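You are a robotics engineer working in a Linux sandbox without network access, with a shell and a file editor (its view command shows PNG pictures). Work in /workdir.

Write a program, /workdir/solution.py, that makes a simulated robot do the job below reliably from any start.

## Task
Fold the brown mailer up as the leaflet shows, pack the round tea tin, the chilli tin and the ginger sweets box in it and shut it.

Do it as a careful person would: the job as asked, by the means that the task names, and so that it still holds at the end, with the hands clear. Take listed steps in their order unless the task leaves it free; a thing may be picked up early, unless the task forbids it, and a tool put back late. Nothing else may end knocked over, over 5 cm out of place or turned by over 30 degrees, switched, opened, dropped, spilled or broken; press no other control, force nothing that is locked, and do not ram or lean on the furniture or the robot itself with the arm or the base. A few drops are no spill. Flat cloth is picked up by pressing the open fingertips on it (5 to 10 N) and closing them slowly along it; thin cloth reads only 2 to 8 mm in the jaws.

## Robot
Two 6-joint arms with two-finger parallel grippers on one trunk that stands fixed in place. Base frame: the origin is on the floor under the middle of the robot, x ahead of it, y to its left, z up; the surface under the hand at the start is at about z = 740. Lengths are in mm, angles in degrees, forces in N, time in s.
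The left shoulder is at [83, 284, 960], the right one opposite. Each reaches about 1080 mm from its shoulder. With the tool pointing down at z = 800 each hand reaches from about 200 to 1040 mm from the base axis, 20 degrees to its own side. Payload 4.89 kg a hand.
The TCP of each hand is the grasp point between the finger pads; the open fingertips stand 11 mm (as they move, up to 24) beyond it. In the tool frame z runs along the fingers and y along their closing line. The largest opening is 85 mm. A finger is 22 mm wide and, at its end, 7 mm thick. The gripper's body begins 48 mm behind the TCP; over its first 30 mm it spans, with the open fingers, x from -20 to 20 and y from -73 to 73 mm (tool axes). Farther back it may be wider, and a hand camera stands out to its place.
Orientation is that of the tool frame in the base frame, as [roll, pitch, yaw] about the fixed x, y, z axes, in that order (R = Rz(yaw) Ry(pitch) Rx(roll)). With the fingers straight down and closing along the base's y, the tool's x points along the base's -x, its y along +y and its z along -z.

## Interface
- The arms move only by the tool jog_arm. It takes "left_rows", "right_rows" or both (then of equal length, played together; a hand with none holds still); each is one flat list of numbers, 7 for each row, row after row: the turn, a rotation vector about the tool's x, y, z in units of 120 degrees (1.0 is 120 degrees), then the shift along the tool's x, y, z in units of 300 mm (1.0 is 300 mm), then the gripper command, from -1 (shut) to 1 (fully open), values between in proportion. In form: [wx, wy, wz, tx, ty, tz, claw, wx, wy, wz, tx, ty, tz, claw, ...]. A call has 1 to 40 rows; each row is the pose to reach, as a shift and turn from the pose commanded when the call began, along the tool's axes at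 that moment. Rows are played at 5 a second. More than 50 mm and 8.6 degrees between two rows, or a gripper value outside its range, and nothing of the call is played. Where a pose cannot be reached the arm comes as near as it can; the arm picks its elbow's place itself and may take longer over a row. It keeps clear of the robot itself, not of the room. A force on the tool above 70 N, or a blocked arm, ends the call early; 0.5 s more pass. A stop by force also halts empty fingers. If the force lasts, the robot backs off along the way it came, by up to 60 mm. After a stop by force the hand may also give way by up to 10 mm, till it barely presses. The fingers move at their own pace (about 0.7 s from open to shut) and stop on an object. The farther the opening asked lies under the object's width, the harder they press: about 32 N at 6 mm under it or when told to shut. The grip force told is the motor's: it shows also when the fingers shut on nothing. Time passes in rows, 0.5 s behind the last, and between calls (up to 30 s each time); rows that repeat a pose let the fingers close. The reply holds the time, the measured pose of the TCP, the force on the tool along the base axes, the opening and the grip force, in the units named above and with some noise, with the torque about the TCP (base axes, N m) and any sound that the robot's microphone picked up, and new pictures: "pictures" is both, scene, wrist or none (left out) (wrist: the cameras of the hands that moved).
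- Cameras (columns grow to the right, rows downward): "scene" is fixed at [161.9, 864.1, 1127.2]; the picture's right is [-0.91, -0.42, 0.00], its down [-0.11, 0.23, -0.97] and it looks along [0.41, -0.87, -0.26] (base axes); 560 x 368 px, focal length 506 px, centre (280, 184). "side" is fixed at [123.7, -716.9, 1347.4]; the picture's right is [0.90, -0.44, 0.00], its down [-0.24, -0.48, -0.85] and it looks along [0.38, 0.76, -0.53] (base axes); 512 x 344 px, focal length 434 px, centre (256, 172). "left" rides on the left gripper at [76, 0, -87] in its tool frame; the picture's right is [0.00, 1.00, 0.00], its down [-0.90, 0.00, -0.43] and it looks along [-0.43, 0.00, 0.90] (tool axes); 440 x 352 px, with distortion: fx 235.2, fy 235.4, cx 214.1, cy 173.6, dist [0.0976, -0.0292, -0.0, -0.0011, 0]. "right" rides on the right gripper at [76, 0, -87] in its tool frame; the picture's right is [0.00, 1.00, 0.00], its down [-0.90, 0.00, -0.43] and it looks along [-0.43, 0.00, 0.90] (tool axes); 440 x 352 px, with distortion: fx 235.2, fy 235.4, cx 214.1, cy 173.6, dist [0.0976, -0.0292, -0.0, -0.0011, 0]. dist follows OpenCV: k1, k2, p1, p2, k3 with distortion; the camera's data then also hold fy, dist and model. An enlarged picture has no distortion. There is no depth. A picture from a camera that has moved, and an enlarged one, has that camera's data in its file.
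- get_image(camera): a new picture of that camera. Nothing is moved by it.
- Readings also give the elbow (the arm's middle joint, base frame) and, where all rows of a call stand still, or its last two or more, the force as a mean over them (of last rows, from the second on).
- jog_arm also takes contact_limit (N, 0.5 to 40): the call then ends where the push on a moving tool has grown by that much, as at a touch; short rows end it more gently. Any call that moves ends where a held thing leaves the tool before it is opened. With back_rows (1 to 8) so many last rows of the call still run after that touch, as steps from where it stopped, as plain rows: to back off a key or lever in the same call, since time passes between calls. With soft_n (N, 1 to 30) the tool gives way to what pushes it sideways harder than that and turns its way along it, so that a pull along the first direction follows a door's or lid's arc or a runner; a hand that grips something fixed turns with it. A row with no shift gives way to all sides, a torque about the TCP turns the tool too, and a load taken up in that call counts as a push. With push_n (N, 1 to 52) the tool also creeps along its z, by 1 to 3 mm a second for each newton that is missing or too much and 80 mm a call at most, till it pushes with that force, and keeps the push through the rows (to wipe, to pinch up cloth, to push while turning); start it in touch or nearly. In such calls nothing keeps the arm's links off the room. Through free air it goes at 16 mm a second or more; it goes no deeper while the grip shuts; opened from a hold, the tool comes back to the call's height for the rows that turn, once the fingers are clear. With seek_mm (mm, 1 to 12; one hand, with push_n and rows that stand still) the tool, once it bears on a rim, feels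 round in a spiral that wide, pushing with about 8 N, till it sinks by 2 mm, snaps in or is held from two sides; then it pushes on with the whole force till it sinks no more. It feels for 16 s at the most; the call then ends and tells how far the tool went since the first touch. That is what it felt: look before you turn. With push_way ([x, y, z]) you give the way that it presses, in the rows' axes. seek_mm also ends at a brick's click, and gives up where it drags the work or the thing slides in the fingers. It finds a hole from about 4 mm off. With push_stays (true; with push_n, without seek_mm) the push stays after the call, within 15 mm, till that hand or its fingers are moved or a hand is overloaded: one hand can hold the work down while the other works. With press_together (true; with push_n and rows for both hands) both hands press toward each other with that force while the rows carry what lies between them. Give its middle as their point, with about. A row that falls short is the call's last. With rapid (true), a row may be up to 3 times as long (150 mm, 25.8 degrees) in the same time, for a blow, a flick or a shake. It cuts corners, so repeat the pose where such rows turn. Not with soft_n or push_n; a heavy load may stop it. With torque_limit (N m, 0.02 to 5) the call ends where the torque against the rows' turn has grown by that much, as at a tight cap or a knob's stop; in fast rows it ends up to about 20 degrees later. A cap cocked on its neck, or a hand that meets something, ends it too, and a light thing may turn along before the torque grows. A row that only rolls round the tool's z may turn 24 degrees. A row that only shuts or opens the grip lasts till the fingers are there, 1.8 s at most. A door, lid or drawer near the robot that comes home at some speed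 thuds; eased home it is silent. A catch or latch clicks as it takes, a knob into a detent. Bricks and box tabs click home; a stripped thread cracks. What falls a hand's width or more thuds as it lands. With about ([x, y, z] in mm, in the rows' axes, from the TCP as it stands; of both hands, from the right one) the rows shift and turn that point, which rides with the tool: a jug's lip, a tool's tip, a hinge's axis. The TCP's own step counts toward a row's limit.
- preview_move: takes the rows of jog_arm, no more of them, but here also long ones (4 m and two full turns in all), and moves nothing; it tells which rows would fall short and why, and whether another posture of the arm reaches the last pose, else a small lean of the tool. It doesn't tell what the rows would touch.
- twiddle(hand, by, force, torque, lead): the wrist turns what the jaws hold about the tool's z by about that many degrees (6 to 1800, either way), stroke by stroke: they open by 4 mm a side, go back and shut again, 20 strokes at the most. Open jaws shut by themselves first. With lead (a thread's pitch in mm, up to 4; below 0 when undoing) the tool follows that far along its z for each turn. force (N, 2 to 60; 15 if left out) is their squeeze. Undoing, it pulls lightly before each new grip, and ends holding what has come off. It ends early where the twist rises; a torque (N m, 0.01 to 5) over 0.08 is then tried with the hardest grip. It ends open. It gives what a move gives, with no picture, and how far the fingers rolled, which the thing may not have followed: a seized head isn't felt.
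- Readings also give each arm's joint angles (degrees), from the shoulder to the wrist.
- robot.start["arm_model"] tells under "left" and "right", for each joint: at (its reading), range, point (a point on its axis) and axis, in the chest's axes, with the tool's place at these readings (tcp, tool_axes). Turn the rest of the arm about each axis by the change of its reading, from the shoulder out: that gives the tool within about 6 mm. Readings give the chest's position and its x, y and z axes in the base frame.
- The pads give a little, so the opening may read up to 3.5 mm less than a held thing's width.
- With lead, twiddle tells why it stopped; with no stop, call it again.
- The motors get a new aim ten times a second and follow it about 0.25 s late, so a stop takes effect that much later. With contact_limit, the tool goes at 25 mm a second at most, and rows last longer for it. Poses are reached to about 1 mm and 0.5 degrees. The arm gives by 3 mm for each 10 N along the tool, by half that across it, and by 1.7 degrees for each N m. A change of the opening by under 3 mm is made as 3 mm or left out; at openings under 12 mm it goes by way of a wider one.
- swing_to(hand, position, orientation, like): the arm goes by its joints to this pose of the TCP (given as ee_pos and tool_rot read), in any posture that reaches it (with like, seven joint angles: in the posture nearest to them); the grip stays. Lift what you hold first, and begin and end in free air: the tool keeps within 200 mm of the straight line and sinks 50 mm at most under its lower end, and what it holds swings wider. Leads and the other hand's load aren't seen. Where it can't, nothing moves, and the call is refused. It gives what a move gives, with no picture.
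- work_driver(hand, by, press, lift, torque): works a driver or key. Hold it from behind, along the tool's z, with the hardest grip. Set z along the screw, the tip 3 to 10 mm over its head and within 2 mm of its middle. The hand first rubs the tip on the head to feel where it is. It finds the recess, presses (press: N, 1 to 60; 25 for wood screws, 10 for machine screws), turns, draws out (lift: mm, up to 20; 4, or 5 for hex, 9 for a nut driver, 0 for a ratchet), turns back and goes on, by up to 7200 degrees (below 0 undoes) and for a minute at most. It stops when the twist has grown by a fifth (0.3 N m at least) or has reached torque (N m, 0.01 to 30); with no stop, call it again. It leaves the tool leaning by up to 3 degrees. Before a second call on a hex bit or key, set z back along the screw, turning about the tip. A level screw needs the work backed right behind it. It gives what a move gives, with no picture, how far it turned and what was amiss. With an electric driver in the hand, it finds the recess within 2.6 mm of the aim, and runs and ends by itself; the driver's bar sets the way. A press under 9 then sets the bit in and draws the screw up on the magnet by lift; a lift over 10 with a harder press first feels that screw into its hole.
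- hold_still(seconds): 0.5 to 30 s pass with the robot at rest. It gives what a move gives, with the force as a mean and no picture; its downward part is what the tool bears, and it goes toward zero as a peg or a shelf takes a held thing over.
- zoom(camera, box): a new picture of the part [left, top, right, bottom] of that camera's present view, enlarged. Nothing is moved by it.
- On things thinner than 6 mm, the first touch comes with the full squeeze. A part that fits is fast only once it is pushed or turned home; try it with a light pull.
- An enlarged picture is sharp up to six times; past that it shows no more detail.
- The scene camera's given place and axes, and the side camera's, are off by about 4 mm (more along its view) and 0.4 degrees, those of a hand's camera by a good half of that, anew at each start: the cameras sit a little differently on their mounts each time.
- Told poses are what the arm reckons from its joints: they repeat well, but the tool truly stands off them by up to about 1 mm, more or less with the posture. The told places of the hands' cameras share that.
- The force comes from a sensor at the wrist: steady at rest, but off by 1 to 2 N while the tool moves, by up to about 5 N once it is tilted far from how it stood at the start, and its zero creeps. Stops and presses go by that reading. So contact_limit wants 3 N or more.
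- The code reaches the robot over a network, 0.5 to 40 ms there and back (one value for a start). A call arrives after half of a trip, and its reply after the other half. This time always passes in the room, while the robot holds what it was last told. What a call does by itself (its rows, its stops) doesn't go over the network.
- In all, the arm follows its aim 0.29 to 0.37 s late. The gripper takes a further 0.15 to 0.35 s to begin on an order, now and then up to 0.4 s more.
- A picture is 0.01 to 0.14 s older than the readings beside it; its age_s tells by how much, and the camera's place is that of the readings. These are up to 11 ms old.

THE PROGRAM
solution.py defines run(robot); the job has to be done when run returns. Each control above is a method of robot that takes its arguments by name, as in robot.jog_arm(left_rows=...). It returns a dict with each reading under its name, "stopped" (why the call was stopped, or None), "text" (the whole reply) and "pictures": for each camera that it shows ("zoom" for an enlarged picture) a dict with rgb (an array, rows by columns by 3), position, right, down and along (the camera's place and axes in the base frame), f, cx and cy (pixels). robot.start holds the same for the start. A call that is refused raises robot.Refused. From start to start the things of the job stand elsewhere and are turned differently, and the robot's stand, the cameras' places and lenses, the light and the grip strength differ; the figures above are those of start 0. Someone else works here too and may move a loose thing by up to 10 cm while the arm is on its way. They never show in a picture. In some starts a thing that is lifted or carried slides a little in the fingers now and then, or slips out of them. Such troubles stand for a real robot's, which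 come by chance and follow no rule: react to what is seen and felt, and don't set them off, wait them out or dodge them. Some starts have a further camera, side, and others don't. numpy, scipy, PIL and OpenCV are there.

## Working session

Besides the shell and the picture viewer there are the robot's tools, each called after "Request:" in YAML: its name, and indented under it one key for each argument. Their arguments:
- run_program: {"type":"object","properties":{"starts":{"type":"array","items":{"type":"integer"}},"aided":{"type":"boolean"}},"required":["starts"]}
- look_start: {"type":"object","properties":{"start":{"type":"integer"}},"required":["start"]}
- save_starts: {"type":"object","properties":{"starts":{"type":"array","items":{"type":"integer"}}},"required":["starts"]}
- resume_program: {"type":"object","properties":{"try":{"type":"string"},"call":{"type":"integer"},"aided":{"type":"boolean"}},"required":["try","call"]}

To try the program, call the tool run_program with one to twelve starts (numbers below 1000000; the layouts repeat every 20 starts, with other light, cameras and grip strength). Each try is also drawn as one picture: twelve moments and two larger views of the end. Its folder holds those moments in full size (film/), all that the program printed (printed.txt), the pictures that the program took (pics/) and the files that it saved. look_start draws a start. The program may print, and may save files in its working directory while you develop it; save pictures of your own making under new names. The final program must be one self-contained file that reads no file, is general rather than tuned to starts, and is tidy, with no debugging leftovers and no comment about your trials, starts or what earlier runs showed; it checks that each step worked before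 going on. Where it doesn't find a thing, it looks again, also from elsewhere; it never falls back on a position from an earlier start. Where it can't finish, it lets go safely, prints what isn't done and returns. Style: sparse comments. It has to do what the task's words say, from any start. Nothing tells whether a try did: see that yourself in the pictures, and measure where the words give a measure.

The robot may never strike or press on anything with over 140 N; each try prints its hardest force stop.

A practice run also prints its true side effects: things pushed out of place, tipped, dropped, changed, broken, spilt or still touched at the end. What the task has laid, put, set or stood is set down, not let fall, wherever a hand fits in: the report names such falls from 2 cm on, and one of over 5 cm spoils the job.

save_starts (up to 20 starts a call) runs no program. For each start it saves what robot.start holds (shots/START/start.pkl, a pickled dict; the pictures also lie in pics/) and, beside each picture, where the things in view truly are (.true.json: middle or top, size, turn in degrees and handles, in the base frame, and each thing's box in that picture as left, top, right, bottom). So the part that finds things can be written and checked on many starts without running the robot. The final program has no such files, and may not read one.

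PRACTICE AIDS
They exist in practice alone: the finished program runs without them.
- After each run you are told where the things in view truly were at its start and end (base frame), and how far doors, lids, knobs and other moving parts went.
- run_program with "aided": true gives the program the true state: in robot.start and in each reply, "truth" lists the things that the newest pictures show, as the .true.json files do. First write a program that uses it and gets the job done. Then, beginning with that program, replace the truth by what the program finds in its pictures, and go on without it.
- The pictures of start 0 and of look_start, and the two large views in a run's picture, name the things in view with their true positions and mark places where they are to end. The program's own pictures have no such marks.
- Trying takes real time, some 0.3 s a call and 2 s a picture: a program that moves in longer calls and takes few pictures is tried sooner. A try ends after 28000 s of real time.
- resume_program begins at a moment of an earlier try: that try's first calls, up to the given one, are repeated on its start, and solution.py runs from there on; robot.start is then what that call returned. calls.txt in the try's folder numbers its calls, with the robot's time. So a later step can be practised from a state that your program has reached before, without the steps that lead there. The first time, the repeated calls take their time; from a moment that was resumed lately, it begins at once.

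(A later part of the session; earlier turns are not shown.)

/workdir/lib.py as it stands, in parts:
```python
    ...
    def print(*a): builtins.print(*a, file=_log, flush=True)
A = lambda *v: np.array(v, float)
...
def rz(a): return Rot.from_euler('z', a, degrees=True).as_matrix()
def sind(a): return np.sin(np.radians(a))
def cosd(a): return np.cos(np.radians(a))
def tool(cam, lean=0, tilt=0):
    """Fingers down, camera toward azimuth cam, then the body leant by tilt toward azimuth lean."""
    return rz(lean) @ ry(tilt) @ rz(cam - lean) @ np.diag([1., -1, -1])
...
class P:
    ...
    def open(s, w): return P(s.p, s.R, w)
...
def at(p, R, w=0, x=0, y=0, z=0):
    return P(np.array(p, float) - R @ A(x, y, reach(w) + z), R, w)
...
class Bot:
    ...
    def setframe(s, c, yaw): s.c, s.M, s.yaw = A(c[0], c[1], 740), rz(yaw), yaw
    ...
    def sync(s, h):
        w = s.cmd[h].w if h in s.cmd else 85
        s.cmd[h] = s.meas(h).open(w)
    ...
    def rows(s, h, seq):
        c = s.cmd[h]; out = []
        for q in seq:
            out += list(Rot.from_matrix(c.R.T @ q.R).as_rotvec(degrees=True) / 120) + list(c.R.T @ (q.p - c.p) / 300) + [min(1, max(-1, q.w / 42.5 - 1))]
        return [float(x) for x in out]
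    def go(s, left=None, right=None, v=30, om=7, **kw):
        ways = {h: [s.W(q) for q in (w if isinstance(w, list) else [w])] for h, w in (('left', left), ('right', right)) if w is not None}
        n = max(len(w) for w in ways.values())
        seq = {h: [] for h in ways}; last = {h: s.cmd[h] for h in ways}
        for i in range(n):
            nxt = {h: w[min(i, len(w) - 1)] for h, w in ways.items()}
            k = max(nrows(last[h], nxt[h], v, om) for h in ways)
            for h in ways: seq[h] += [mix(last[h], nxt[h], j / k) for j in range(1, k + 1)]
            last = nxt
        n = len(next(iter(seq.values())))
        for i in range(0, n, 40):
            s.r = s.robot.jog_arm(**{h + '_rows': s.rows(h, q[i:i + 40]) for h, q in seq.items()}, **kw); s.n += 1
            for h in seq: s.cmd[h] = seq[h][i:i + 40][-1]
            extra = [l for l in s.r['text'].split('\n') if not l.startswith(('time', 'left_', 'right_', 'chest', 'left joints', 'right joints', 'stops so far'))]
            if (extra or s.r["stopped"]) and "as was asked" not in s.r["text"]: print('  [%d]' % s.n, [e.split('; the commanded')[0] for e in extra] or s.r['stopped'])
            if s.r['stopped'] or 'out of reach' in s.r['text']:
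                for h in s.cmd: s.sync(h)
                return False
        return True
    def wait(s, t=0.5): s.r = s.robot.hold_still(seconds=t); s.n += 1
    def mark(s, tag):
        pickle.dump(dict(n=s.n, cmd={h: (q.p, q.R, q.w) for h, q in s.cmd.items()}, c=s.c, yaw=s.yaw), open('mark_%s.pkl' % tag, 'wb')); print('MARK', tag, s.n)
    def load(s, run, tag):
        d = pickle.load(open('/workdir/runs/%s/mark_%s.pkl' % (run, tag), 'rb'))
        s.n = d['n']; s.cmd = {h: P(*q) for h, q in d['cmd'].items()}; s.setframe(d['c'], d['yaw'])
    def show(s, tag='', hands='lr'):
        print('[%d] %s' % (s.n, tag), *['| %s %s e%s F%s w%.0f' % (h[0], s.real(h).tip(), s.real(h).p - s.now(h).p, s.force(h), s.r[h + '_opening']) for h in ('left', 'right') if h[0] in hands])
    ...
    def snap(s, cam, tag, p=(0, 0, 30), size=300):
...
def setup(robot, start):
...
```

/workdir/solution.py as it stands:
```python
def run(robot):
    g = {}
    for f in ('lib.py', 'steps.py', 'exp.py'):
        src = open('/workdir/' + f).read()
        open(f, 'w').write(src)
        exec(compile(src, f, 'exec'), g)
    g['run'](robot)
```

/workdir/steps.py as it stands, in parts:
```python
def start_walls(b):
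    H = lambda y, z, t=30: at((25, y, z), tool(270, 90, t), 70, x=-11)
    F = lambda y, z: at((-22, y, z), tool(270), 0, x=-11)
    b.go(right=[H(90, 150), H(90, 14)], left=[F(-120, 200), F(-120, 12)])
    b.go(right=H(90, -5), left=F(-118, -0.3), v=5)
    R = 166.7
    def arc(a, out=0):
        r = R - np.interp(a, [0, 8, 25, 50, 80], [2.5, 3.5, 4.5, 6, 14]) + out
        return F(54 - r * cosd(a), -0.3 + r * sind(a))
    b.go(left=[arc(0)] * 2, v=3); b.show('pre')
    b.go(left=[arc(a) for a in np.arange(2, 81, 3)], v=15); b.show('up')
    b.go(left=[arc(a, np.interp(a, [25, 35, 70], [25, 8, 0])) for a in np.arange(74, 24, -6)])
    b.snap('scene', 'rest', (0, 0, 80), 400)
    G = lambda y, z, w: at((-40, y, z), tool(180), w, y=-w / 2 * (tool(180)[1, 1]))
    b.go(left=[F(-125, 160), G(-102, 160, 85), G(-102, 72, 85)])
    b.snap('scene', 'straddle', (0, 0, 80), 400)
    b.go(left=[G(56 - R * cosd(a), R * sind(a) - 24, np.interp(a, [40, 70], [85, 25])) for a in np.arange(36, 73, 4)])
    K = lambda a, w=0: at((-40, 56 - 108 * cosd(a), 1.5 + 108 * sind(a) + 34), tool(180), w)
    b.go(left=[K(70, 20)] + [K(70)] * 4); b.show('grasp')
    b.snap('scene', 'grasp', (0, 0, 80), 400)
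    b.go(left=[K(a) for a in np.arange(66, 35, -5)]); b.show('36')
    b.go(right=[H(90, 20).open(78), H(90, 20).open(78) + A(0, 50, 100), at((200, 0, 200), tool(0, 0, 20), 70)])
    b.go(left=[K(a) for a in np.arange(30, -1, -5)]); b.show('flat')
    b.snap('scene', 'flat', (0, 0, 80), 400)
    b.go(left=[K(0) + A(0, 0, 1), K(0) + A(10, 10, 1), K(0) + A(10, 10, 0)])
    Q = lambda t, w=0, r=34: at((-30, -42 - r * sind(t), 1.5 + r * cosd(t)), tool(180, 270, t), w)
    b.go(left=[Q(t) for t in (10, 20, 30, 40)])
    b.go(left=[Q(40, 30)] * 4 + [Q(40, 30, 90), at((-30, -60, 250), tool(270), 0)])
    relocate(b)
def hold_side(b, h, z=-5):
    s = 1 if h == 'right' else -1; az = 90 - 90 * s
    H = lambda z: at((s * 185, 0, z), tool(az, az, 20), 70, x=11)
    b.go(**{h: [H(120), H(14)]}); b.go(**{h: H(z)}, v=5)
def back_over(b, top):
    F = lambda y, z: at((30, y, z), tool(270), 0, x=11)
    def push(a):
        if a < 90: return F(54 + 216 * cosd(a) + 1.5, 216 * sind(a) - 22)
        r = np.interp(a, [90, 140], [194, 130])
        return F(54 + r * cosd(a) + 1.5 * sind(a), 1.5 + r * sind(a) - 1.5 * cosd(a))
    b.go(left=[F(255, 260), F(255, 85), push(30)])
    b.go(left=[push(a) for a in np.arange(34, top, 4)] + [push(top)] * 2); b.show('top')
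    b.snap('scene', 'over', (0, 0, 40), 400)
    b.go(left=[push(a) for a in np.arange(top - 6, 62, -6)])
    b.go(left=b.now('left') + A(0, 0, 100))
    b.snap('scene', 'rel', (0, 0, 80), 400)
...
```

View /workdir/v/m.png

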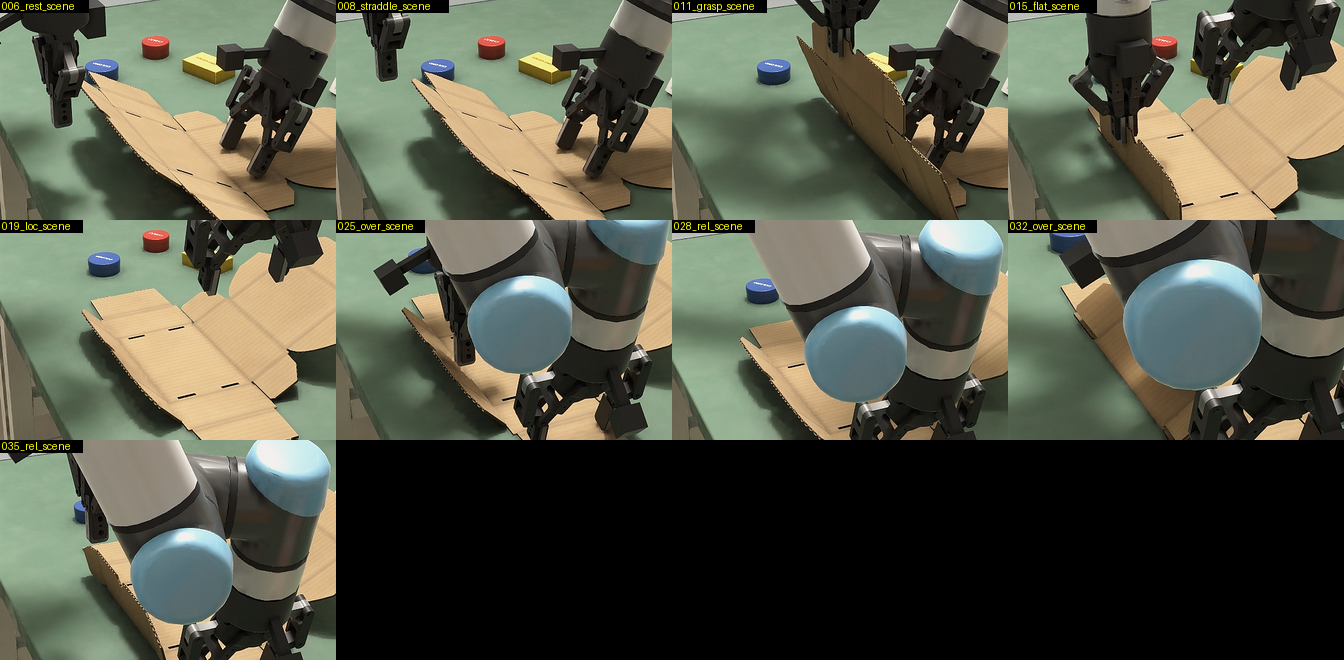

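```bash
cd /workdir; cat > kin.py <<'EOF'
import numpy as np, pickle
from scipy.spatial.transform import Rotation as Rot
IDX = [0, 1, 3, 4, 5, 6]
def rod(a, t):
    K = np.array([[0, -a[2], a[1]], [a[2], 0, -a[0]], [-a[1], a[0], 0]])
    return np.eye(3) + np.sin(t) * K + (1 - np.cos(t)) * K @ K
class Arm:
    def __init__(s, start, h):
        m = start['arm_model'][h]; c = np.array(start['chest position'])
        s.q0 = np.array(m['at'])[IDX]; s.rng = np.array(m['range'])[IDX]
        s.P = np.array(m['point'])[IDX] + c; s.A = np.array(m['axis'])[IDX]; s.A /= np.linalg.norm(s.A, axis=1)[:, None]
        s.tcp = np.array(m['tcp']) + c; s.R = np.array(m['tool_axes']).T; s.h = h
    def fk(s, q):
        R, t = np.eye(3), np.zeros(3); P, Ax = [], []
        for i in range(6):
            P.append(R @ s.P[i] + t); Ax.append(R @ s.A[i])
            Ri = rod(s.A[i], np.radians(q[i] - s.q0[i]))
            t = t + R @ (s.P[i] - Ri @ s.P[i]); R = R @ Ri
        return R @ s.tcp + t, R @ s.R, np.array(P), np.array(Ax)
    def ik(s, p, R, q):
        q = np.array(q, float)
        for _ in range(40):
            p0, R0, P, Ax = s.fk(q)
            e = np.r_[p - p0, 300 * Rot.from_matrix(R @ R0.T).as_rotvec()]
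            if np.abs(e).max() < 0.05: break
            J = np.vstack([np.cross(Ax, p0 - P).T, 300 * Ax.T])
            d = J.T @ np.linalg.solve(J @ J.T + 25 * np.eye(6), e)
            q += np.degrees(d) * min(1, 0.3 / np.abs(d).max())
        return q, np.abs(e).max()
    def caps(s, q):
        p, R, P, Ax = s.fk(q)
        u = lambda v: v / np.linalg.norm(v)
        n = u(P[1] - P[0]); up = np.array([0, 0, 1.]); el = P[2] + 131 * n; a = u(el - P[1]); f = u(P[3] - P[2]); w = u(P[5] - P[4]); z = R[:, 2]
        return dict(shoulder=(P[0] - 100 * up, P[0] + 20 * up, 60), sh2=(P[1] - 100 * n, P[1] + 20 * n, 60), upper=(P[1], P[1] + 400 * a, 50),
                    elbow=(P[2] + 20 * n, P[2] + 140 * n, 55), fore=(P[2] + 10 * f, P[2] + 390 * f, 38), w1=(P[3] - 20 * n, P[3] + 120 * n, 40),
                    w2=(P[4] - 10 * w, P[4] + 110 * w, 40), w2b=(P[5] - 20 * z, P[5] + 60 * z, 40), hand=(p - 150 * z, p - 120 * z, 40))
def segdist(a, b, c, d):
    t = np.linspace(0, 1, 25)[:, None]; X = a + (b - a) * t; v = d - c
    k = np.clip((X - c) @ v / max(v @ v, 1e-9), 0, 1)[:, None]
    return np.linalg.norm(X - c - k * v, axis=1).min()
def capdist(A, B):
    return sorted((segdist(a[0], a[1], b[0], b[1]) - a[2] - b[2], i, j) for i, a in A.items() for j, b in B.items())
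EOF
cat > t1.py <<'EOF'
from kin import *
from lib import *
d=pickle.load(open('shots/18/start.pkl','rb'))
L,Rr=Arm(d,'left'),Arm(d,'right')
M=rz(-88);c=A(460,-147,740)
def sol(arm,q):
    x,e=arm.ik(c+M@q.p,M@q.R,arm.q0);print(x,e);return x
ql=sol(L,at((-22,-125,141),tool(270),0,x=-11));qr=sol(Rr,at((25,90,-5),tool(270,90,30),70,x=-11))
print(capdist(L.caps(ql),Rr.caps(qr))[:4])
for k,v in L.caps(ql).items():print(k,v)
for k,v in Rr.caps(qr).items():print(k,v)
EOF
python3 t1.py; grep -n "" runs/018_start18/calls.txt | cut -c1-250 | head -12
```

```text
[51.7 22.3 99.4 121.7 90.0 53.7] 0.0010154442783800732
[11.0 40.5 92.8 103.7 85.5 7.8] 0.00014515714519802714
[(np.float64(102.93188500557503), 'w2', 'upper'), (np.float64(104.46308899548717), 'w2b', 'upper'), (np.float64(111.34659826187078), 'hand', 'upper'), (np.float64(117.52043738732812), 'w1', 'upper')]
shoulder (array([59.9, 420.1, 860.0]), array([59.9, 420.1, 980.0]), 60)
sh2 (array([30.1, 396.6, 960.0]), array([-64.1, 322.2, 960.0]), 60)
upper (array([-48.4, 334.6, 960.0]), array([45.7, 215.5, 1330.1]), 50)
elbow (array([138.6, 276.8, 1353.2]), array([44.5, 202.4, 1353.2]), 55)
fore (array([159.6, 282.5, 1348.0]), array([359.9, 28.7, 1148.4]), 38)
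w1 (array([376.7, 39.8, 1147.3]), array([266.8, -47.0, 1147.3]), 40)
w2 (array([256.9, -45.8, 1154.4]), array([309.5, -112.4, 1069.5]), 40)
w2b (array([323.2, -129.8, 1067.2]), array([323.2, -129.8, 987.2]), 40)
hand (array([323.3, -129.8, 1055.2]), array([323.3, -129.8, 1025.2]), 40)
shoulder (array([59.9, -419.9, 860.0]), array([59.9, -419.9, 980.0]), 60)
sh2 (array([52.6, -382.6, 960.0]), array([29.7, -264.8, 960.0]), 60)
upper (array([33.6, -284.4, 960.0]), array([288.7, -234.8, 1264.0]), 50)
elbow (array([325.9, -340.7, 1283.0]), array([303.0, -222.9, 1283.0]), 55)
fore (array([336.8, -358.9, 1276.1]), array([608.0, -306.1, 1015.2]), 38)
w1 (array([613.2, -325.5, 1013.8]), array([586.5, -188.0, 1013.8]), 40)
w2 (array([582.6, -182.3, 1023.5]), array([612.6, -169.7, 908.0]), 40)
w2b (array([630.4, -166.0, 895.1]), array([590.4, -167.4, 825.8]), 40)
hand (array([624.4, -166.3, 884.6]), array([609.4, -166.8, 858.6]), 40)
1:1 5.5 s jog_arm
2:2 6.9 s jog_arm
3:3 8.3 s jog_arm
4:4 14.3 s jog_arm
5:5 16.8 s jog_arm
6:6 16.8 s zoom
7:7 18.1 s jog_arm
8:8 18.1 s zoom
9:9 23.3 s jog_arm
10:10 25.3 s jog_arm
11:11 25.3 s zoom
12:12 27.5 s jog_arm
```

View /workdir/runs/018_start18/film.png

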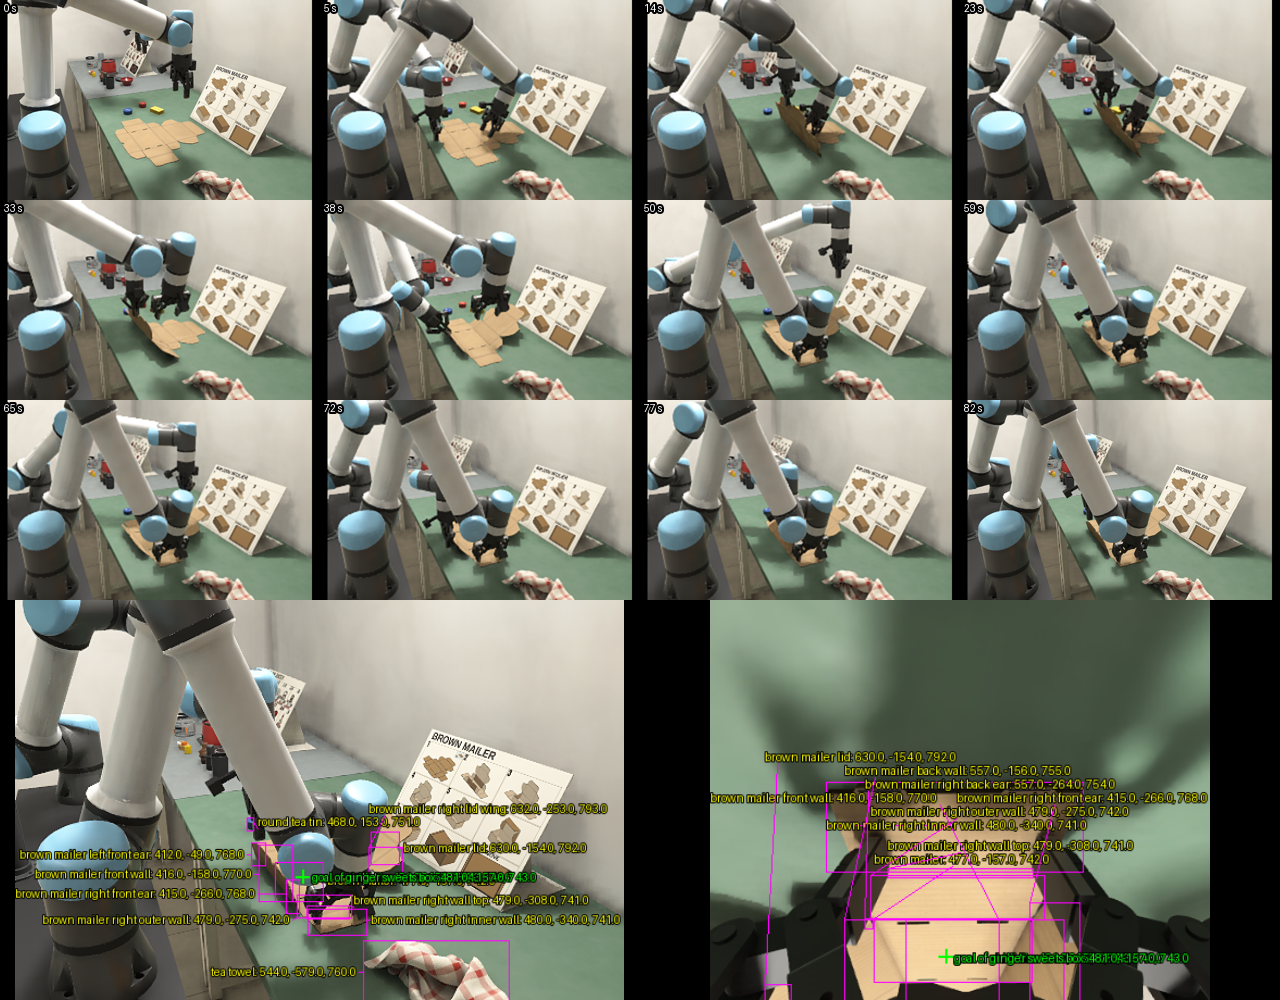

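```bash
cd /workdir; python3 - <<'EOF'
s=open('kin.py').read()
s=s.replace("w = u(P[5] - P[4]); z = R[:, 2]","z = R[:, 2]; c = P[5] - 100 * z; w = u(c - P[4])").replace("w2b=(P[5] - 20 * z, P[5] + 60 * z, 40), hand=(p - 150 * z, p - 120 * z, 40)","w2b=(c - 20 * z, c + 60 * z, 40), hand=(p - 142 * z, p - 60 * z, 40)")
open('kin.py','w').write(s)
EOF
cat > exp.py <<'EOF'
def run(robot):
    b = setup(robot, 18); b.setframe((0, 0), 0)
    rng = np.random.default_rng(0); out = []
    def rp(h, lo, hi):
        return at(rng.uniform(lo, hi), tool(180 + rng.uniform(-110, 110), rng.uniform(0, 360), rng.choice([0, 0, 15, 30, 40])), 0)
    for i in range(420):
        mov, fix = ('left', 'right') if i % 2 else ('right', 'left')
        home = {'left': A(520, 250, 150), 'right': A(520, -520, 150)}
        if i < 300:
            f = rp(fix, (330, -380, 0), (620, -50, 120))
            a = rp(mov, home[mov] - 60, home[mov] + 60)
            e = f.p + rng.uniform((-220, -60, 0), (150, 60, 150))
        else:
            f = at(home[fix] + A(0, 0, 150), tool(180), 0)
            a = rp(mov, (480, -400 if mov == 'right' else -300, 0), (520, 0, 200))
            e = a.p + A(-400, 0, 0)
        seq = [a] * 2 + [P(a.p + (e - a.p) * t, a.R, 0) for t in np.linspace(0, 1, 38)]
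        seq = [b.W(q) for q in seq]; fs = [b.W(f)] * 40
        fs[0] = b.cmd[fix]
        try: r = robot.preview_move(**{mov + '_rows': b.rows(mov, seq), fix + '_rows': b.rows(fix, fs)})['text']
        except robot.Refused as x: r = 'refused ' + str(x)
        out.append(dict(mov=mov, fix=fix, f=(fs[-1].p, fs[-1].R), seq=[(q.p, q.R) for q in seq], text=r))
    pickle.dump(out, open('prev.pkl', 'wb'))
EOF
```

```text
(no output)
```

Request:
run_program:
  starts: [18]
  aided: true

```text
start 18: the program ran to its end; ended at 13 s after 420 calls; force stops 0; side effects: none; picture: runs/019_start18/film.png
truly, at the start (base frame, mm): brown mailer middle [460.0, -147.0, 741.0], turned -88.0 degrees; round tea tin middle [468.0, 153.0, 751.0], turned 128.0 degrees; brown mailer inside top [464.0, -147.0, 743.0], turned -88.0 degrees; chilli tin middle [572.0, 208.0, 752.0], turned 128.0 degrees; ginger sweets box middle [619.0, 106.0, 750.0], turned -68.0 degrees; brown mailer right back ear middle [546.0, -253.0, 741.0], turned to 0.0 degrees (shut 90.0, open 0.0); brown mailer right lid wing middle [629.0, -240.0, 741.0], turned to 0.0 degrees (shut 90.0, open 0.0); brown mailer right outer wall middle [464.0, -265.0, 741.0], turned to -0.0 degrees (shut 90.0, open 0.0); brown mailer right wall top middle [465.0, -298.0, 741.0], turned to 0.0 degrees (shut 90.0, open 0.0); brown mailer right inner wall middle [467.0, -330.0, 741.0], turned to 0.0 degrees (shut 90.0, open 0.0); brown mailer back wall middle [543.0, -144.0, 741.0], turned to -0.0 degrees (shut 90.0, open 0.0); brown mailer lid middle [625.0, -141.0, 741.0], turned to -0.0 degrees (shut 90.0, open 0.0); brown mailer right front ear middle [382.0, -259.0, 741.0], turned to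 -0.0 degrees (shut 90.0, open 0.0); brown mailer tuck flap middle [703.0, -138.0, 741.0], turned to -0.0 degrees (shut 90.0, open 0.0); brown mailer front wall middle [377.0, -150.0, 741.0], turned to 0.0 degrees (shut 90.0, open 0.0); mailer leaflet middle [864.0, -226.0, 873.0], turned -85.0 degrees
truly, at the end (base frame, mm): brown mailer middle [460.0, -147.0, 741.0], turned -88.0 degrees; round tea tin middle [468.0, 153.0, 751.0], turned 128.0 degrees; brown mailer inside top [464.0, -147.0, 743.0], turned -88.0 degrees; chilli tin middle [572.0, 208.0, 752.0], turned 128.0 degrees; ginger sweets box middle [619.0, 106.0, 750.0], turned -68.0 degrees; brown mailer right back ear middle [546.0, -253.0, 741.0], turned to 0.0 degrees (shut 90.0, open 0.0); brown mailer right lid wing middle [629.0, -240.0, 741.0], turned to 0.0 degrees (shut 90.0, open 0.0); brown mailer right outer wall middle [464.0, -265.0, 741.0], turned to -0.0 degrees (shut 90.0, open 0.0); brown mailer right wall top middle [465.0, -298.0, 741.0], turned to 0.0 degrees (shut 90.0, open 0.0); brown mailer right inner wall middle [467.0, -330.0, 741.0], turned to 0.0 degrees (shut 90.0, open 0.0); brown mailer back wall middle [543.0, -144.0, 741.0], turned to -0.0 degrees (shut 90.0, open 0.0); brown mailer lid middle [625.0, -141.0, 741.0], turned to -0.0 degrees (shut 90.0, open 0.0); brown mailer right front ear middle [382.0, -259.0, 741.0], turned to -0.0 degrees (shut 90.0, open 0.0); brown mailer tuck flap middle [703.0, -138.0, 741.0], turned to -0.0 degrees (shut 90.0, open 0.0); brown mailer front wall middle [377.0, -150.0, 741.0], turned to 0.0 degrees (shut 90.0, open 0.0); mailer leaflet middle [864.0, -226.0, 873.0], turned -85.0 degrees
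truly, parts that move: brown mailer right back ear turns from 90 (shut) to 0 (open) degrees: 0 at the start, 0 to 0 on the way, 0 at the end; brown mailer right lid wing turns from 90 (shut) to 0 (open) degrees: 0 at the start, 0 to 0 on the way, 0 at the end; brown mailer right outer wall turns from 90 (shut) to 0 (open) degrees: -0 at the start, -0 to -0 on the way, -0 at the end; brown mailer right wall top turns from 90 (shut) to 0 (open) degrees: 0 at the start, 0 to 0 on the way, 0 at the end; brown mailer right inner wall turns from 90 (shut) to 0 (open) degrees: 0 at the start, 0 to 0 on the way, 0 at the end; brown mailer back wall turns from 90 (shut) to 0 (open) degrees: -0 at the start, -0 to -0 on the way, -0 at the end; brown mailer lid turns from 90 (shut) to 0 (open) degrees: -0 at the start, -0 to -0 on the way, -0 at the end; brown mailer right front ear turns from 90 (shut) to 0 (open) degrees: -0 at the start, -0 to -0 on the way, -0 at the end
```

```bash
cd /workdir; cat > t2.py <<'EOF'
from kin import *
import re,collections,glob
np.set_printoptions(precision=0,suppress=True)
d=pickle.load(open('shots/18/start.pkl','rb'))
arms={h:Arm(d,h) for h in('left','right')}
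D=pickle.load(open('runs/019_start18/prev.pkl','rb'))
for x in D[:3]:print(x['text'][:600])
res=[]
def follow(arm,p,R):
    q=arm.q0
    for t in np.linspace(.2,1,5):
        Rt=arm.R@Rot.from_rotvec(Rot.from_matrix(arm.R.T@R).as_rotvec()*t).as_matrix()
        q,e=arm.ik(arm.tcp+(p-arm.tcp)*t,Rt,q)
    return q,e
for x in D:
    t=x['text']
    m=re.search(x['mov']+r' hand would fall short: row (\d+).*?\(row \d+: (.*?);',t)
    m2=re.search(x['fix']+r' hand would fall short: row (\d+).*?\(row \d+: (.*?);',t)
    if m2 and (not m or int(m2[1])<=int(m[1])): m=m2
    row,why=(int(m[1]),m[2]) if m else (41,'ok')
    if row<=4: continue
    qf,_=follow(arms[x['fix']],*x['f'])
    q0,_=follow(arms[x['mov']],*x['seq'][row-2]); q1=arms[x['mov']].ik(*x['seq'][min(row-1,39)],q0)[0]
    res.append(dict(mov=x['mov'],fix=x['fix'],why=why,qf=qf,q0=q0,q1=q1))
pickle.dump(res,open('res.pkl','wb'))
print(collections.Counter(r['why'] for r in res))
T=collections.defaultdict(list)
for r in res:
    if 'other' in r['why']:
        c=capdist(arms[r['mov']].caps(r['q1']),arms[r['fix']].caps(r['qf']))[0]
        T[tuple(sorted(c[1:]))].append(round(c[0]))
for k,v in T.items():print(k,sorted(v))
EOF
python3 t2.py
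```

```text
left hand would fall short: row 2, 3, 4, 5, 6, 7, 8, 9, 10, 11, 12, 13, 14, 15, 16, 17, 18, 19, 20, 21, 22, 23, 24, 25, 26, 27, 28, 29, 30, 31, 32, 33, 34, 35, 36, 37, 38, 39, 40 (row 2: joint 3 at its end (1 is at the shoulder); short by 82.0 mm and 14.0 degrees; no clear posture reaches the last pose from here)
left hand would fall short: row 32, 33, 34, 35, 36, 37, 38, 39, 40 (row 32: the arm would meet the other arm; short by 11.0 mm and 0.0 degrees; no clear posture reaches the last pose from here; it does with the tool turned by [-25.0, -15.0, -8.0] degrees about the base axes)
every row is in reach
Counter({'the arm would meet the other arm': 181, 'ok': 143, "the arm would meet the robot's body": 50, 'joint 3 at its end (1 is at the shoulder)': 9})
('hand', 'w2') [-11, -9, -8, -8, -7, -7, -5, -5, -3, -3, -3, -2, -2, -2, -1, -1, 0, 0, 1, 1, 3, 4, 5, 5, 6, 7, 7, 8, 9, 10, 10, 11, 11, 13, 14, 15, 16, 17, 23, 25, 30, 33, 37, 39, 40, 41, 48]
('w2', 'w2b') [-18, -18, -17, -17, -15, -13, -11, -10, -9, -8, -8, -7, -7, -7, -6, -6, -6, -5, -5, -4, -4, -4, -3, -3, 0, 1, 1, 1, 2, 3, 3, 3, 3, 4, 5, 6, 7, 9, 13, 14, 16]
('hand', 'w2b') [-17, -15, -13, -8, -7, -4, -2, -1, 0, 2, 3, 4, 9, 9, 10, 10, 12, 13, 16, 20, 20, 23, 23, 26, 28, 31, 33, 34]
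('w2b', 'w2b') [-7, -6, -6, -3, -1, 0, 0, 1, 2, 2, 5, 6, 7]
('upper', 'w2b') [1, 4, 38]
('w2', 'w2') [-20, -13, -11, -10, -10, -10, -8, -7, -7]
('w1', 'w2b') [8]
('hand', 'hand') [-57, -26, -25, -24, -24, -23, -22, -19, -18, -17, -16, -14, -13, -12, -12, -3, 1, 6, 7, 8, 11, 19, 19, 31, 32, 35, 36]
('hand', 'w1') [34]
('hand', 'sh2') [11, 14, 22, 22, 23, 28, 28, 49, 53, 67]
('sh2', 'w2b') [14]
```

```bash
cd /workdir; cat >> kin.py <<'EOF'
from functools import lru_cache
from scipy.spatial import cKDTree
def _box(lo, hi, st=6):
    g = [np.linspace(a, b, max(2, int(np.ceil((b - a) / st)) + 1)) for a, b in zip(lo, hi)]
    X = np.stack(np.meshgrid(*g, indexing='ij'), -1).reshape(-1, 3)
    return X[((X == lo) | (X == hi)).any(1)]
@lru_cache(200)
def cloud(w):
    r = 11 + np.sqrt(57.5**2 - (37 - (85 - w) / 2)**2) - 44; h = w / 2
    t = np.arctan2(44, 37) - np.arctan2(r + 33, 37 - (85 - w) / 2); t = -t
    D = (30.6 + 31.7 * np.cos(t - 0.119), -83.5 + 31.7 * np.sin(t - 0.119)); K = (h + 25.5, r - 51); F = (h + 7.7, r - 44.5)
    def link(a, b, hx, rad):
        a, b = np.array(a), np.array(b); o = []
        for k in np.linspace(0, 1, int(np.linalg.norm(b - a) / 6) + 2):
            c = a + (b - a) * k
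            o += [(x, c[0] + rad * np.cos(p), c[1] + rad * np.sin(p)) for x in np.linspace(-hx, hx, 4) for p in np.arange(0, 6.28, 1.047)]
        return np.array(o)
    f = np.vstack([_box((-11, h, r - 37.5), (11, h + 6.5, r), 4), _box((-7, h + 6.5, r - 42), (7, h + 13, r - 6.5)), link(K, D, 14, 6), link(K, F, 14, 6), link((13.2, -77.5), F, 19.5, 6), link((30.6, -83.5), D, 12, 6)])
    cyl = np.array([(37.5 * np.cos(p), 37.5 * np.sin(p), z) for p in np.arange(0, 6.28, .2) for z in np.arange(-155, -100, 7)])
    return np.vstack([f, f * (1, -1, 1), _box((-30, -42, -103), (30, 42, -75)), _box((-15, -13, -75), (15, 13, -50)), cyl, _box((-54, -16, -121), (-30, 16, -85)), _box((66, -15, -118), (100, 15, -85)), _box((37, -5, -112), (66, 5, -102))])
def ptseg(X, c):
    v = c[1] - c[0]; k = np.clip((X - c[0]) @ v / (v @ v), 0, 1)[:, None]
    return np.linalg.norm(X - c[0] - k * v, axis=1).min() - c[2]
def geom(arm, q, w):
    p, R, _, _ = arm.fk(q); c = arm.caps(q); c.pop('hand')
    return c, p + cloud(int(round(w / 2) * 2)) @ R.T
def pairdist(a, b):
    o = capdist(a[0], b[0])[:1]
    o += [(ptseg(a[1], c), 'hand', k) for k, c in b[0].items()] + [(ptseg(b[1], c), k, 'hand') for k, c in a[0].items()]
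    if np.linalg.norm(a[1].mean(0) - b[1].mean(0)) < 300: o.append((cKDTree(a[1]).query(b[1][::2], distance_upper_bound=80)[0].min(), 'hand', 'hand'))
    return min(o)
def selfdist(a):
    c = a[0]; base = {k: c[k] for k in ('shoulder', 'sh2', 'upper')}
    return min(capdist(base, {k: c[k] for k in ('w1', 'w2', 'w2b')})[:1] + [(ptseg(a[1], v), k, 'hand') for k, v in base.items()] + [(ptseg(a[1], c['fore']), 'fore', 'hand')])
EOF
cat > t2.py <<'EOF'
from kin import *
import collections
np.set_printoptions(precision=0,suppress=True)
d=pickle.load(open('shots/18/start.pkl','rb'))
arms={h:Arm(d,h) for h in('left','right')}
res=pickle.load(open('res.pkl','rb'))
T=collections.defaultdict(list);O=collections.defaultdict(list)
for r in res:
    g=geom(arms[r['mov']],r['q1'],0);f=geom(arms[r['fix']],r['qf'],0)
    c=pairdist(g,f)
    if 'other' in r['why']: T[tuple(sorted(c[1:]))].append(round(c[0]))
    elif r['why']=='ok':
        if c[0]<30:O[tuple(sorted(c[1:]))].append(round(c[0]))
    elif 'body' in r['why']:
        s=selfdist(g);X=g[1];i=X[:,0].argmin()
        k=min(('w1','w2','w2b'),key=lambda k:min(g[0][k][0][0],g[0][k][1][0]));e=min(g[0][k][:2],key=lambda p:p[0])
        print(r['mov'][0],round(s[0]),s[1:],X[i],k,e-(40,0,0))
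for k,v in T.items():print(k,sorted(v))
print(dict(O))
EOF
python3 t2.py
```

```text
r 33 ('shoulder', 'w1') [ 210. -385.  977.] w1 [  79. -445. 1097.]
r 8 ('sh2', 'hand') [ 200. -481.  969.] w1 [  42. -528. 1141.]
r 26 ('sh2', 'hand') [ 129. -379. 1045.] w1 [  20. -437. 1202.]
r 45 ('sh2', 'hand') [ 257. -436. 1042.] w1 [  21. -451. 1127.]
r 41 ('upper', 'w2') [ 320. -411.  924.] w1 [ 124. -508. 1025.]
r 31 ('shoulder', 'w1') [ 308. -478. 1029.] w1 [  74. -502. 1068.]
r 35 ('upper', 'w2') [ 266. -270.  971.] w2 [ 121. -268. 1014.]
r 39 ('upper', 'w2') [ 243. -434.  831.] w1 [  85. -537. 1026.]
r 115 ('fore', 'hand') [ 86. -45. 865.] w2 [  80. -113. 1022.]
r 28 ('sh2', 'hand') [ 185. -382.  998.] w1 [  49. -450. 1176.]
r 28 ('upper', 'w2') [ 206. -264.  900.] w1 [ 142. -446. 1024.]
r 37 ('sh2', 'w2') [ 261. -258.  871.] w2 [ 145. -276.  982.]
l 91 ('fore', 'hand') [154. -37. 827.] w2 [  77.   49. 1010.]
r 43 ('sh2', 'hand') [  94. -237. 1042.] w2 [ 100. -237. 1225.]
r 32 ('sh2', 'hand') [ 219. -414. 1026.] w1 [ 171. -542. 1207.]
r 15 ('sh2', 'hand') [  73. -214.  960.] w2 [  31. -273. 1137.]
r 31 ('sh2', 'hand') [ 154. -348.  987.] w1 [  45. -435. 1151.]
l 142 ('fore', 'hand') [185. -87. 848.] w2 [ 221.  -14. 1016.]
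r 10 ('sh2', 'hand') [ 146. -298.  980.] w1 [  85. -443. 1137.]
r 32 ('sh2', 'hand') [ 230. -400.  986.] w1 [  91. -515. 1183.]
l 97 ('fore', 'hand') [141.  11. 898.] w2 [ 46. 123. 939.]
r 36 ('shoulder', 'w1') [ 110. -147.  903.] w2 [  26. -252. 1057.]
r 2 ('sh2', 'hand') [  88. -324. 1012.] w2 [  29. -285. 1169.]
l 102 ('fore', 'hand') [ 85. -83. 864.] w2 [ 63.  -6. 988.]
l 159 ('fore', 'hand') [ 92. -98. 868.] w2 [118.  66. 960.]
r 41 ('upper', 'w2') [142. -70. 883.] w2 [  59. -230.  972.]
l 108 ('fore', 'hand') [ 61. -68. 840.] w2 [ 33.  91. 897.]
r 27 ('sh2', 'hand') [ 191. -365.  962.] w1 [  54. -454. 1140.]
l 115 ('fore', 'hand') [ 99. -92. 897.] w2 [  99.  -41. 1054.]
r 36 ('sh2', 'hand') [ 184. -370. 1014.] w1 [  53. -450. 1192.]
l 102 ('fore', 'hand') [ 152. -195.  850.] w2 [ 126.  -97. 1029.]
r 130 ('fore', 'hand') [ 87. -97. 891.] w2 [  76. -166. 1065.]
r 31 ('shoulder', 'w1') [ 213. -307.  878.] w1 [ 125. -441. 1057.]
r 32 ('upper', 'w2') [ 187. -310.  894.] w2 [ 128. -275. 1018.]
r 22 ('sh2', 'hand') [  62. -257.  941.] w2 [   2. -275. 1101.]
l 115 ('fore', 'hand') [  66. -159.  924.] w2 [  82.  -46. 1048.]
l 134 ('fore', 'hand') [ 83. -98. 886.] w2 [ 116.    4. 1017.]
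l 115 ('fore', 'hand') [ 144. -213.  845.] w2 [ 120. -107. 1023.]
r 77 ('fore', 'hand') [135.  44. 816.] w2 [ 73. -47. 977.]
l 142 ('fore', 'hand') [147. -85. 836.] w2 [110.  93. 919.]
r 29 ('upper', 'w2') [ 153. -234.  896.] w2 [ 106. -265. 1020.]
r 115 ('fore', 'hand') [ 72. -43. 895.] w2 [  66. -139. 1052.]
r 33 ('upper', 'w2') [ 238. -391.  887.] w1 [ 152. -453. 1011.]
r 34 ('shoulder', 'w1') [ 194. -395.  927.] w1 [ 100. -449. 1084.]
l 66 ('fore', 'hand') [ 32. -39. 833.] w2 [-33.  43. 985.]
r 7 ('sh2', 'hand') [  78. -213.  926.] w2 [   1. -279. 1104.]
r 35 ('upper', 'w2') [ 148. -210.  859.] w2 [ 113. -266. 1030.]
r 35 ('upper', 'w2') [ 180. -508.  833.] w1 [  60. -549. 1014.]
r 38 ('sh2', 'hand') [ 112. -270.  985.] w2 [ 127. -237. 1166.]
l 62 ('fore', 'hand') [ -6. -91. 944.] w2 [ -64.   31. 1095.]
('hand', 'w2') [-19, -17, -16, -16, -16, -16, -14, -13, -12, -11, -11, -10, -10, -9, -9, -9, -9, -6, -5, -5, -5, -4, -4, -3, -3, -2, -2, -1, -1, -1, 1, 4, 5, 8, 9, 15, 17, 18]
('w2', 'w2b') [-18, -18, -17, -17, -17, -15, -11, -10, -7, -7, -7, -6, -6, -6, -5, -5, -4, -3, -3, 0, 1, 3, 3, 3, 4, 5, 6, 9, 14, 16]
('w2b', 'w2b') [-7, -6, -6, -5, -3, -1, 0, 1, 1, 2, 3, 5, 7, 10]
('hand', 'w2b') [-38, -38, -35, -27, -27, -26, -24, -24, -22, -21, -21, -21, -20, -20, -19, -19, -18, -17, -17, -17, -16, -16, -15, -15, -14, -14, -13, -13, -12, -12, -11, -10, -10, -10, -10, -9, -9, -9, -9, -8, -8, -7, -7, -7, -7, -7, -6, -6, -5, -5, -5, -4, -4, -4, -4, -3, -2, -1, 1, 1, 1, 4, 4, 5, 5, 5, 7, 9, 9, 10, 10]
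('upper', 'w2b') [1, 4, 38]
('w2', 'w2') [-20, -13, -11, -10, -10, -10, -9, -8, -7, -7]
('hand', 'hand') [1, 1, 5]
('hand', 'w1') [11]
('hand', 'sh2') [-7, -6, 0, 7, 11, 14, 15, 19, 22, 25]
('sh2', 'w2b') [14]
{('w2b', 'w2b'): [-2, 22], ('hand', 'hand'): [1, 3, 1, 27, 9, 27, 7, 1, 25, 4, 15, 5, 2, 17, 9, 0, 23, 26, 26, 0, 0, 13, 2, 0, 1, 2, 2, 1, 1, 1, 3, 7, 1, 1, 1, 15, 1, 0, 11, 1], ('hand', 'w2b'): [29, 14, 18, 29, -23, 5, -16], ('w2', 'w2b'): [17], ('w2', 'w2'): [24, 15, 0, 9], ('hand', 'w2'): [30, 18, 23, 21, -8], ('hand', 'sh2'): [23, 21]}
```

```bash
cd /workdir; python3 - <<'EOF'
s=open('lib.py').read()
s=s.replace("""            if (extra or s.r["stopped"]) and "as was asked" not in s.r["text"]: print('  [%d]' % s.n, [e.split('; the commanded')[0] for e in extra] or s.r['stopped'])""","""            if (extra or s.r["stopped"]) and "as was asked" not in s.r["text"]: print('  [%d]' % s.n, extra or s.r['stopped'])""")
s=s.replace("""                for h in s.cmd: s.sync(h)
                return False""","""                for h in s.cmd:
                    if s.r['stopped'] or h + ' hand out of reach' in s.r['text']: s.sync(h)
                return False""")
open('lib.py','w').write(s)
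s=open('steps.py').read()
s=s.replace("b.go(left=[F(-125, 160), G(-102, 160, 85), G(-102, 72, 85)])","b.go(left=[F(-125, 110), G(-104, 115, 85), G(-102, 72, 85)])")
s=s.replace("H = lambda y, z, t=30: at((25, y, z)","H = lambda y, z, t=30: at((15, y, z)")
s=s[:s.index('def back_over')]+'''
def back_over(b, tops, h='right'):
    F = lambda y, z: at((0, y, z), tool(270), 0, x=11)
    def push(a):
        if a < 90: return F(54 + 216 * cosd(a) + 1.5, 216 * sind(a) - 22)
        r = np.interp(a, [90, 130], [194, 110])
        return F(54 + r * cosd(a) + 1.5 * sind(a), 1.5 + r * sind(a) - 1.5 * cosd(a))
    b.go(**{h: [F(255, 200), F(255, 70), push(26)]}); a0 = 30
    for top, t in tops:
        b.go(**{h: [push(a) for a in np.arange(a0, top, 4)] + [push(top)] * 2}); b.show('top')
        t0 = time.time()
        for i in range(t // 30): b.wait(30)
        b.show('held %d s (%.0f real)' % (t, time.time() - t0))
        b.snap('scene', 'over', (0, 0, 40), 400); a0 = 58
        b.go(**{h: [push(a) for a in np.arange(top - 6, a0, -6)]})
        b.snap('scene', 'rel', (0, 0, 80), 400)
def front_over(b, tops, h='right'):
    F = lambda y, z: at((-45, y, z), tool(270), 0, x=-11)
    def push(a, r=47):
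        if a < 90: return F(-54 - 58.7 * cosd(a) - 1.5 * sind(a), 58.7 * sind(a) - np.interp(a, [45, 90], [8, 12]))
        return F(-54 - r * cosd(a) - 1.5 * sind(a), 1.5 + r * sind(a) - 1.5 * cosd(a))
    b.go(**{h: [F(-115, 120), F(-115, 18), push(28)]}); a0 = 34
    for top, t in tops:
        b.go(**{h: [push(a) for a in np.arange(a0, top, 6)] + [push(top)] * 2}); b.show('top')
        for i in range(t // 30): b.wait(30)
        b.snap('scene', 'over', (0, 0, 40), 300); a0 = 55
        b.go(**{h: [push(a) for a in np.arange(top - 8, a0, -8)]})
        b.snap('scene', 'rel', (0, 0, 80), 400)
'''
open('steps.py','w').write(s)
EOF
cat > exp.py <<'EOF'
def run(robot):
    b = setup(robot, 18)
    start_walls(b); b.mark('started')
    b.go(left=at((-185, 0, 150), tool(180, 180, 20), 70, x=11))
    hold_side(b, 'left')
    back_over(b, [(130, 0), (130, 30), (130, 60), (130, 120)]); b.mark('back')
EOF
```

```text
(no output)
```

Request:
run_program:
  starts: [18]
  aided: true

```text
start 18: the program ran to its end; ended at 303 s after 46 calls; force stops 0; side effects: parcel left inner is still touched; picture: runs/020_start18/film.png
truly, at the start (base frame, mm): brown mailer middle [460.0, -147.0, 741.0], turned -88.0 degrees; round tea tin middle [468.0, 153.0, 751.0], turned 128.0 degrees; brown mailer inside top [464.0, -147.0, 743.0], turned -88.0 degrees; chilli tin middle [572.0, 208.0, 752.0], turned 128.0 degrees; ginger sweets box middle [619.0, 106.0, 750.0], turned -68.0 degrees; brown mailer right back ear middle [546.0, -253.0, 741.0], turned to 0.0 degrees (shut 90.0, open 0.0); brown mailer right lid wing middle [629.0, -240.0, 741.0], turned to 0.0 degrees (shut 90.0, open 0.0); brown mailer right outer wall middle [464.0, -265.0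, 741.0], turned to -0.0 degrees (shut 90.0, open 0.0); brown mailer right wall top middle [465.0, -298.0, 741.0], turned to 0.0 degrees (shut 90.0, open 0.0); brown mailer right inner wall middle [467.0, -330.0, 741.0], turned to 0.0 degrees (shut 90.0, open 0.0); brown mailer back wall middle [543.0, -144.0, 741.0], turned to -0.0 degrees (shut 90.0, open 0.0); brown mailer lid middle [625.0, -141.0, 741.0], turned to -0.0 degrees (shut 90.0, open 0.0); brown mailer right front ear middle [382.0, -259.0, 741.0], turned to -0.0 degrees (shut 90.0, open 0.0); brown mailer tuck flap middle [703.0, -138.0, 741.0], turned to -0.0 degrees (shut 90.0, open 0.0); brown mailer front wall middle [377.0, -150.0, 741.0], turned to 0.0 degrees (shut 90.0, open 0.0); mailer leaflet middle [864.0, -226.0, 873.0], turned -85.0 degrees
truly, at the end (base frame, mm): brown mailer middle [473.0, -157.0, 742.0], turned -88.0 degrees; round tea tin middle [468.0, 153.0, 751.0], turned 128.0 degrees; brown mailer inside top [477.0, -156.0, 743.0], turned -88.0 degrees; chilli tin middle [572.0, 208.0, 752.0], turned 128.0 degrees; ginger sweets box middle [619.0, 106.0, 750.0], turned -68.0 degrees; brown mailer left inner wall middle [466.0, 27.0, 741.0], turned to 0.5 degrees (shut 90.0, open 0.0); brown mailer left wall top middle [467.0, -6.0, 741.0], turned to -0.4 degrees (shut 90.0, open 0.0); brown mailer left outer wall middle [469.0, -39.0, 742.0], turned to -0.0 degrees (shut 90.0, open 0.0); brown mailer tuck flap middle [536.0, -154.0, 910.0], turned to 1.0 degrees (shut 90.0, open 0.0); brown mailer left back ear middle [543.0, -45.0, 762.0], turned to 0.1 degrees (shut 90.0, open 0.0); brown mailer left front ear middle [395.0, -50.0, 762.0], turned to -0.0 degrees (shut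 90.0, open 0.0); brown mailer lid middle [555.0, -154.0, 835.0], turned to 58.3 degrees (shut 90.0, open 0.0); brown mailer left lid wing middle [552.0, -55.0, 835.0], turned to 0.1 degrees (shut 90.0, open 0.0); brown mailer right lid wing middle [558.0, -252.0, 835.0], turned to 0.2 degrees (shut 90.0, open 0.0); brown mailer back wall middle [547.0, -154.0, 763.0], turned to 45.6 degrees (shut 90.0, open 0.0); brown mailer front wall middle [398.0, -159.0, 762.0], turned to 45.6 degrees (shut 90.0, open 0.0)
truly, parts that move: brown mailer right back ear turns from 90 (shut) to 0 (open) degrees: 0 at the start, 0 to 0.1 on the way, 0.1 at the end; brown mailer right lid wing turns from 90 (shut) to 0 (open) degrees: 0 at the start, 0 to 0.2 on the way, 0.2 at the end; brown mailer right outer wall turns from 90 (shut) to 0 (open) degrees: -0 at the start, -0 to 2 on the way, 0.5 at the end; brown mailer right wall top turns from 90 (shut) to 0 (open) degrees: 0 at the start, 0 to 0 on the way, -0 at the end; brown mailer right inner wall turns from 90 (shut) to 0 (open) degrees: 0 at the start, 0 to 0 on the way, -0 at the end; brown mailer back wall turns from 90 (shut) to 0 (open) degrees: -0 at the start, -0 to 75.5 on the way, 45.6 at the end; brown mailer lid turns from 90 (shut) to 0 (open) degrees: -0 at the start, -0.1 to 98.2 on the way, 58.3 at the end; brown mailer right front ear turns from 90 (shut) to 0 (open) degrees: -0 at the start, -0 to -0 on the way, -0 at the end
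```

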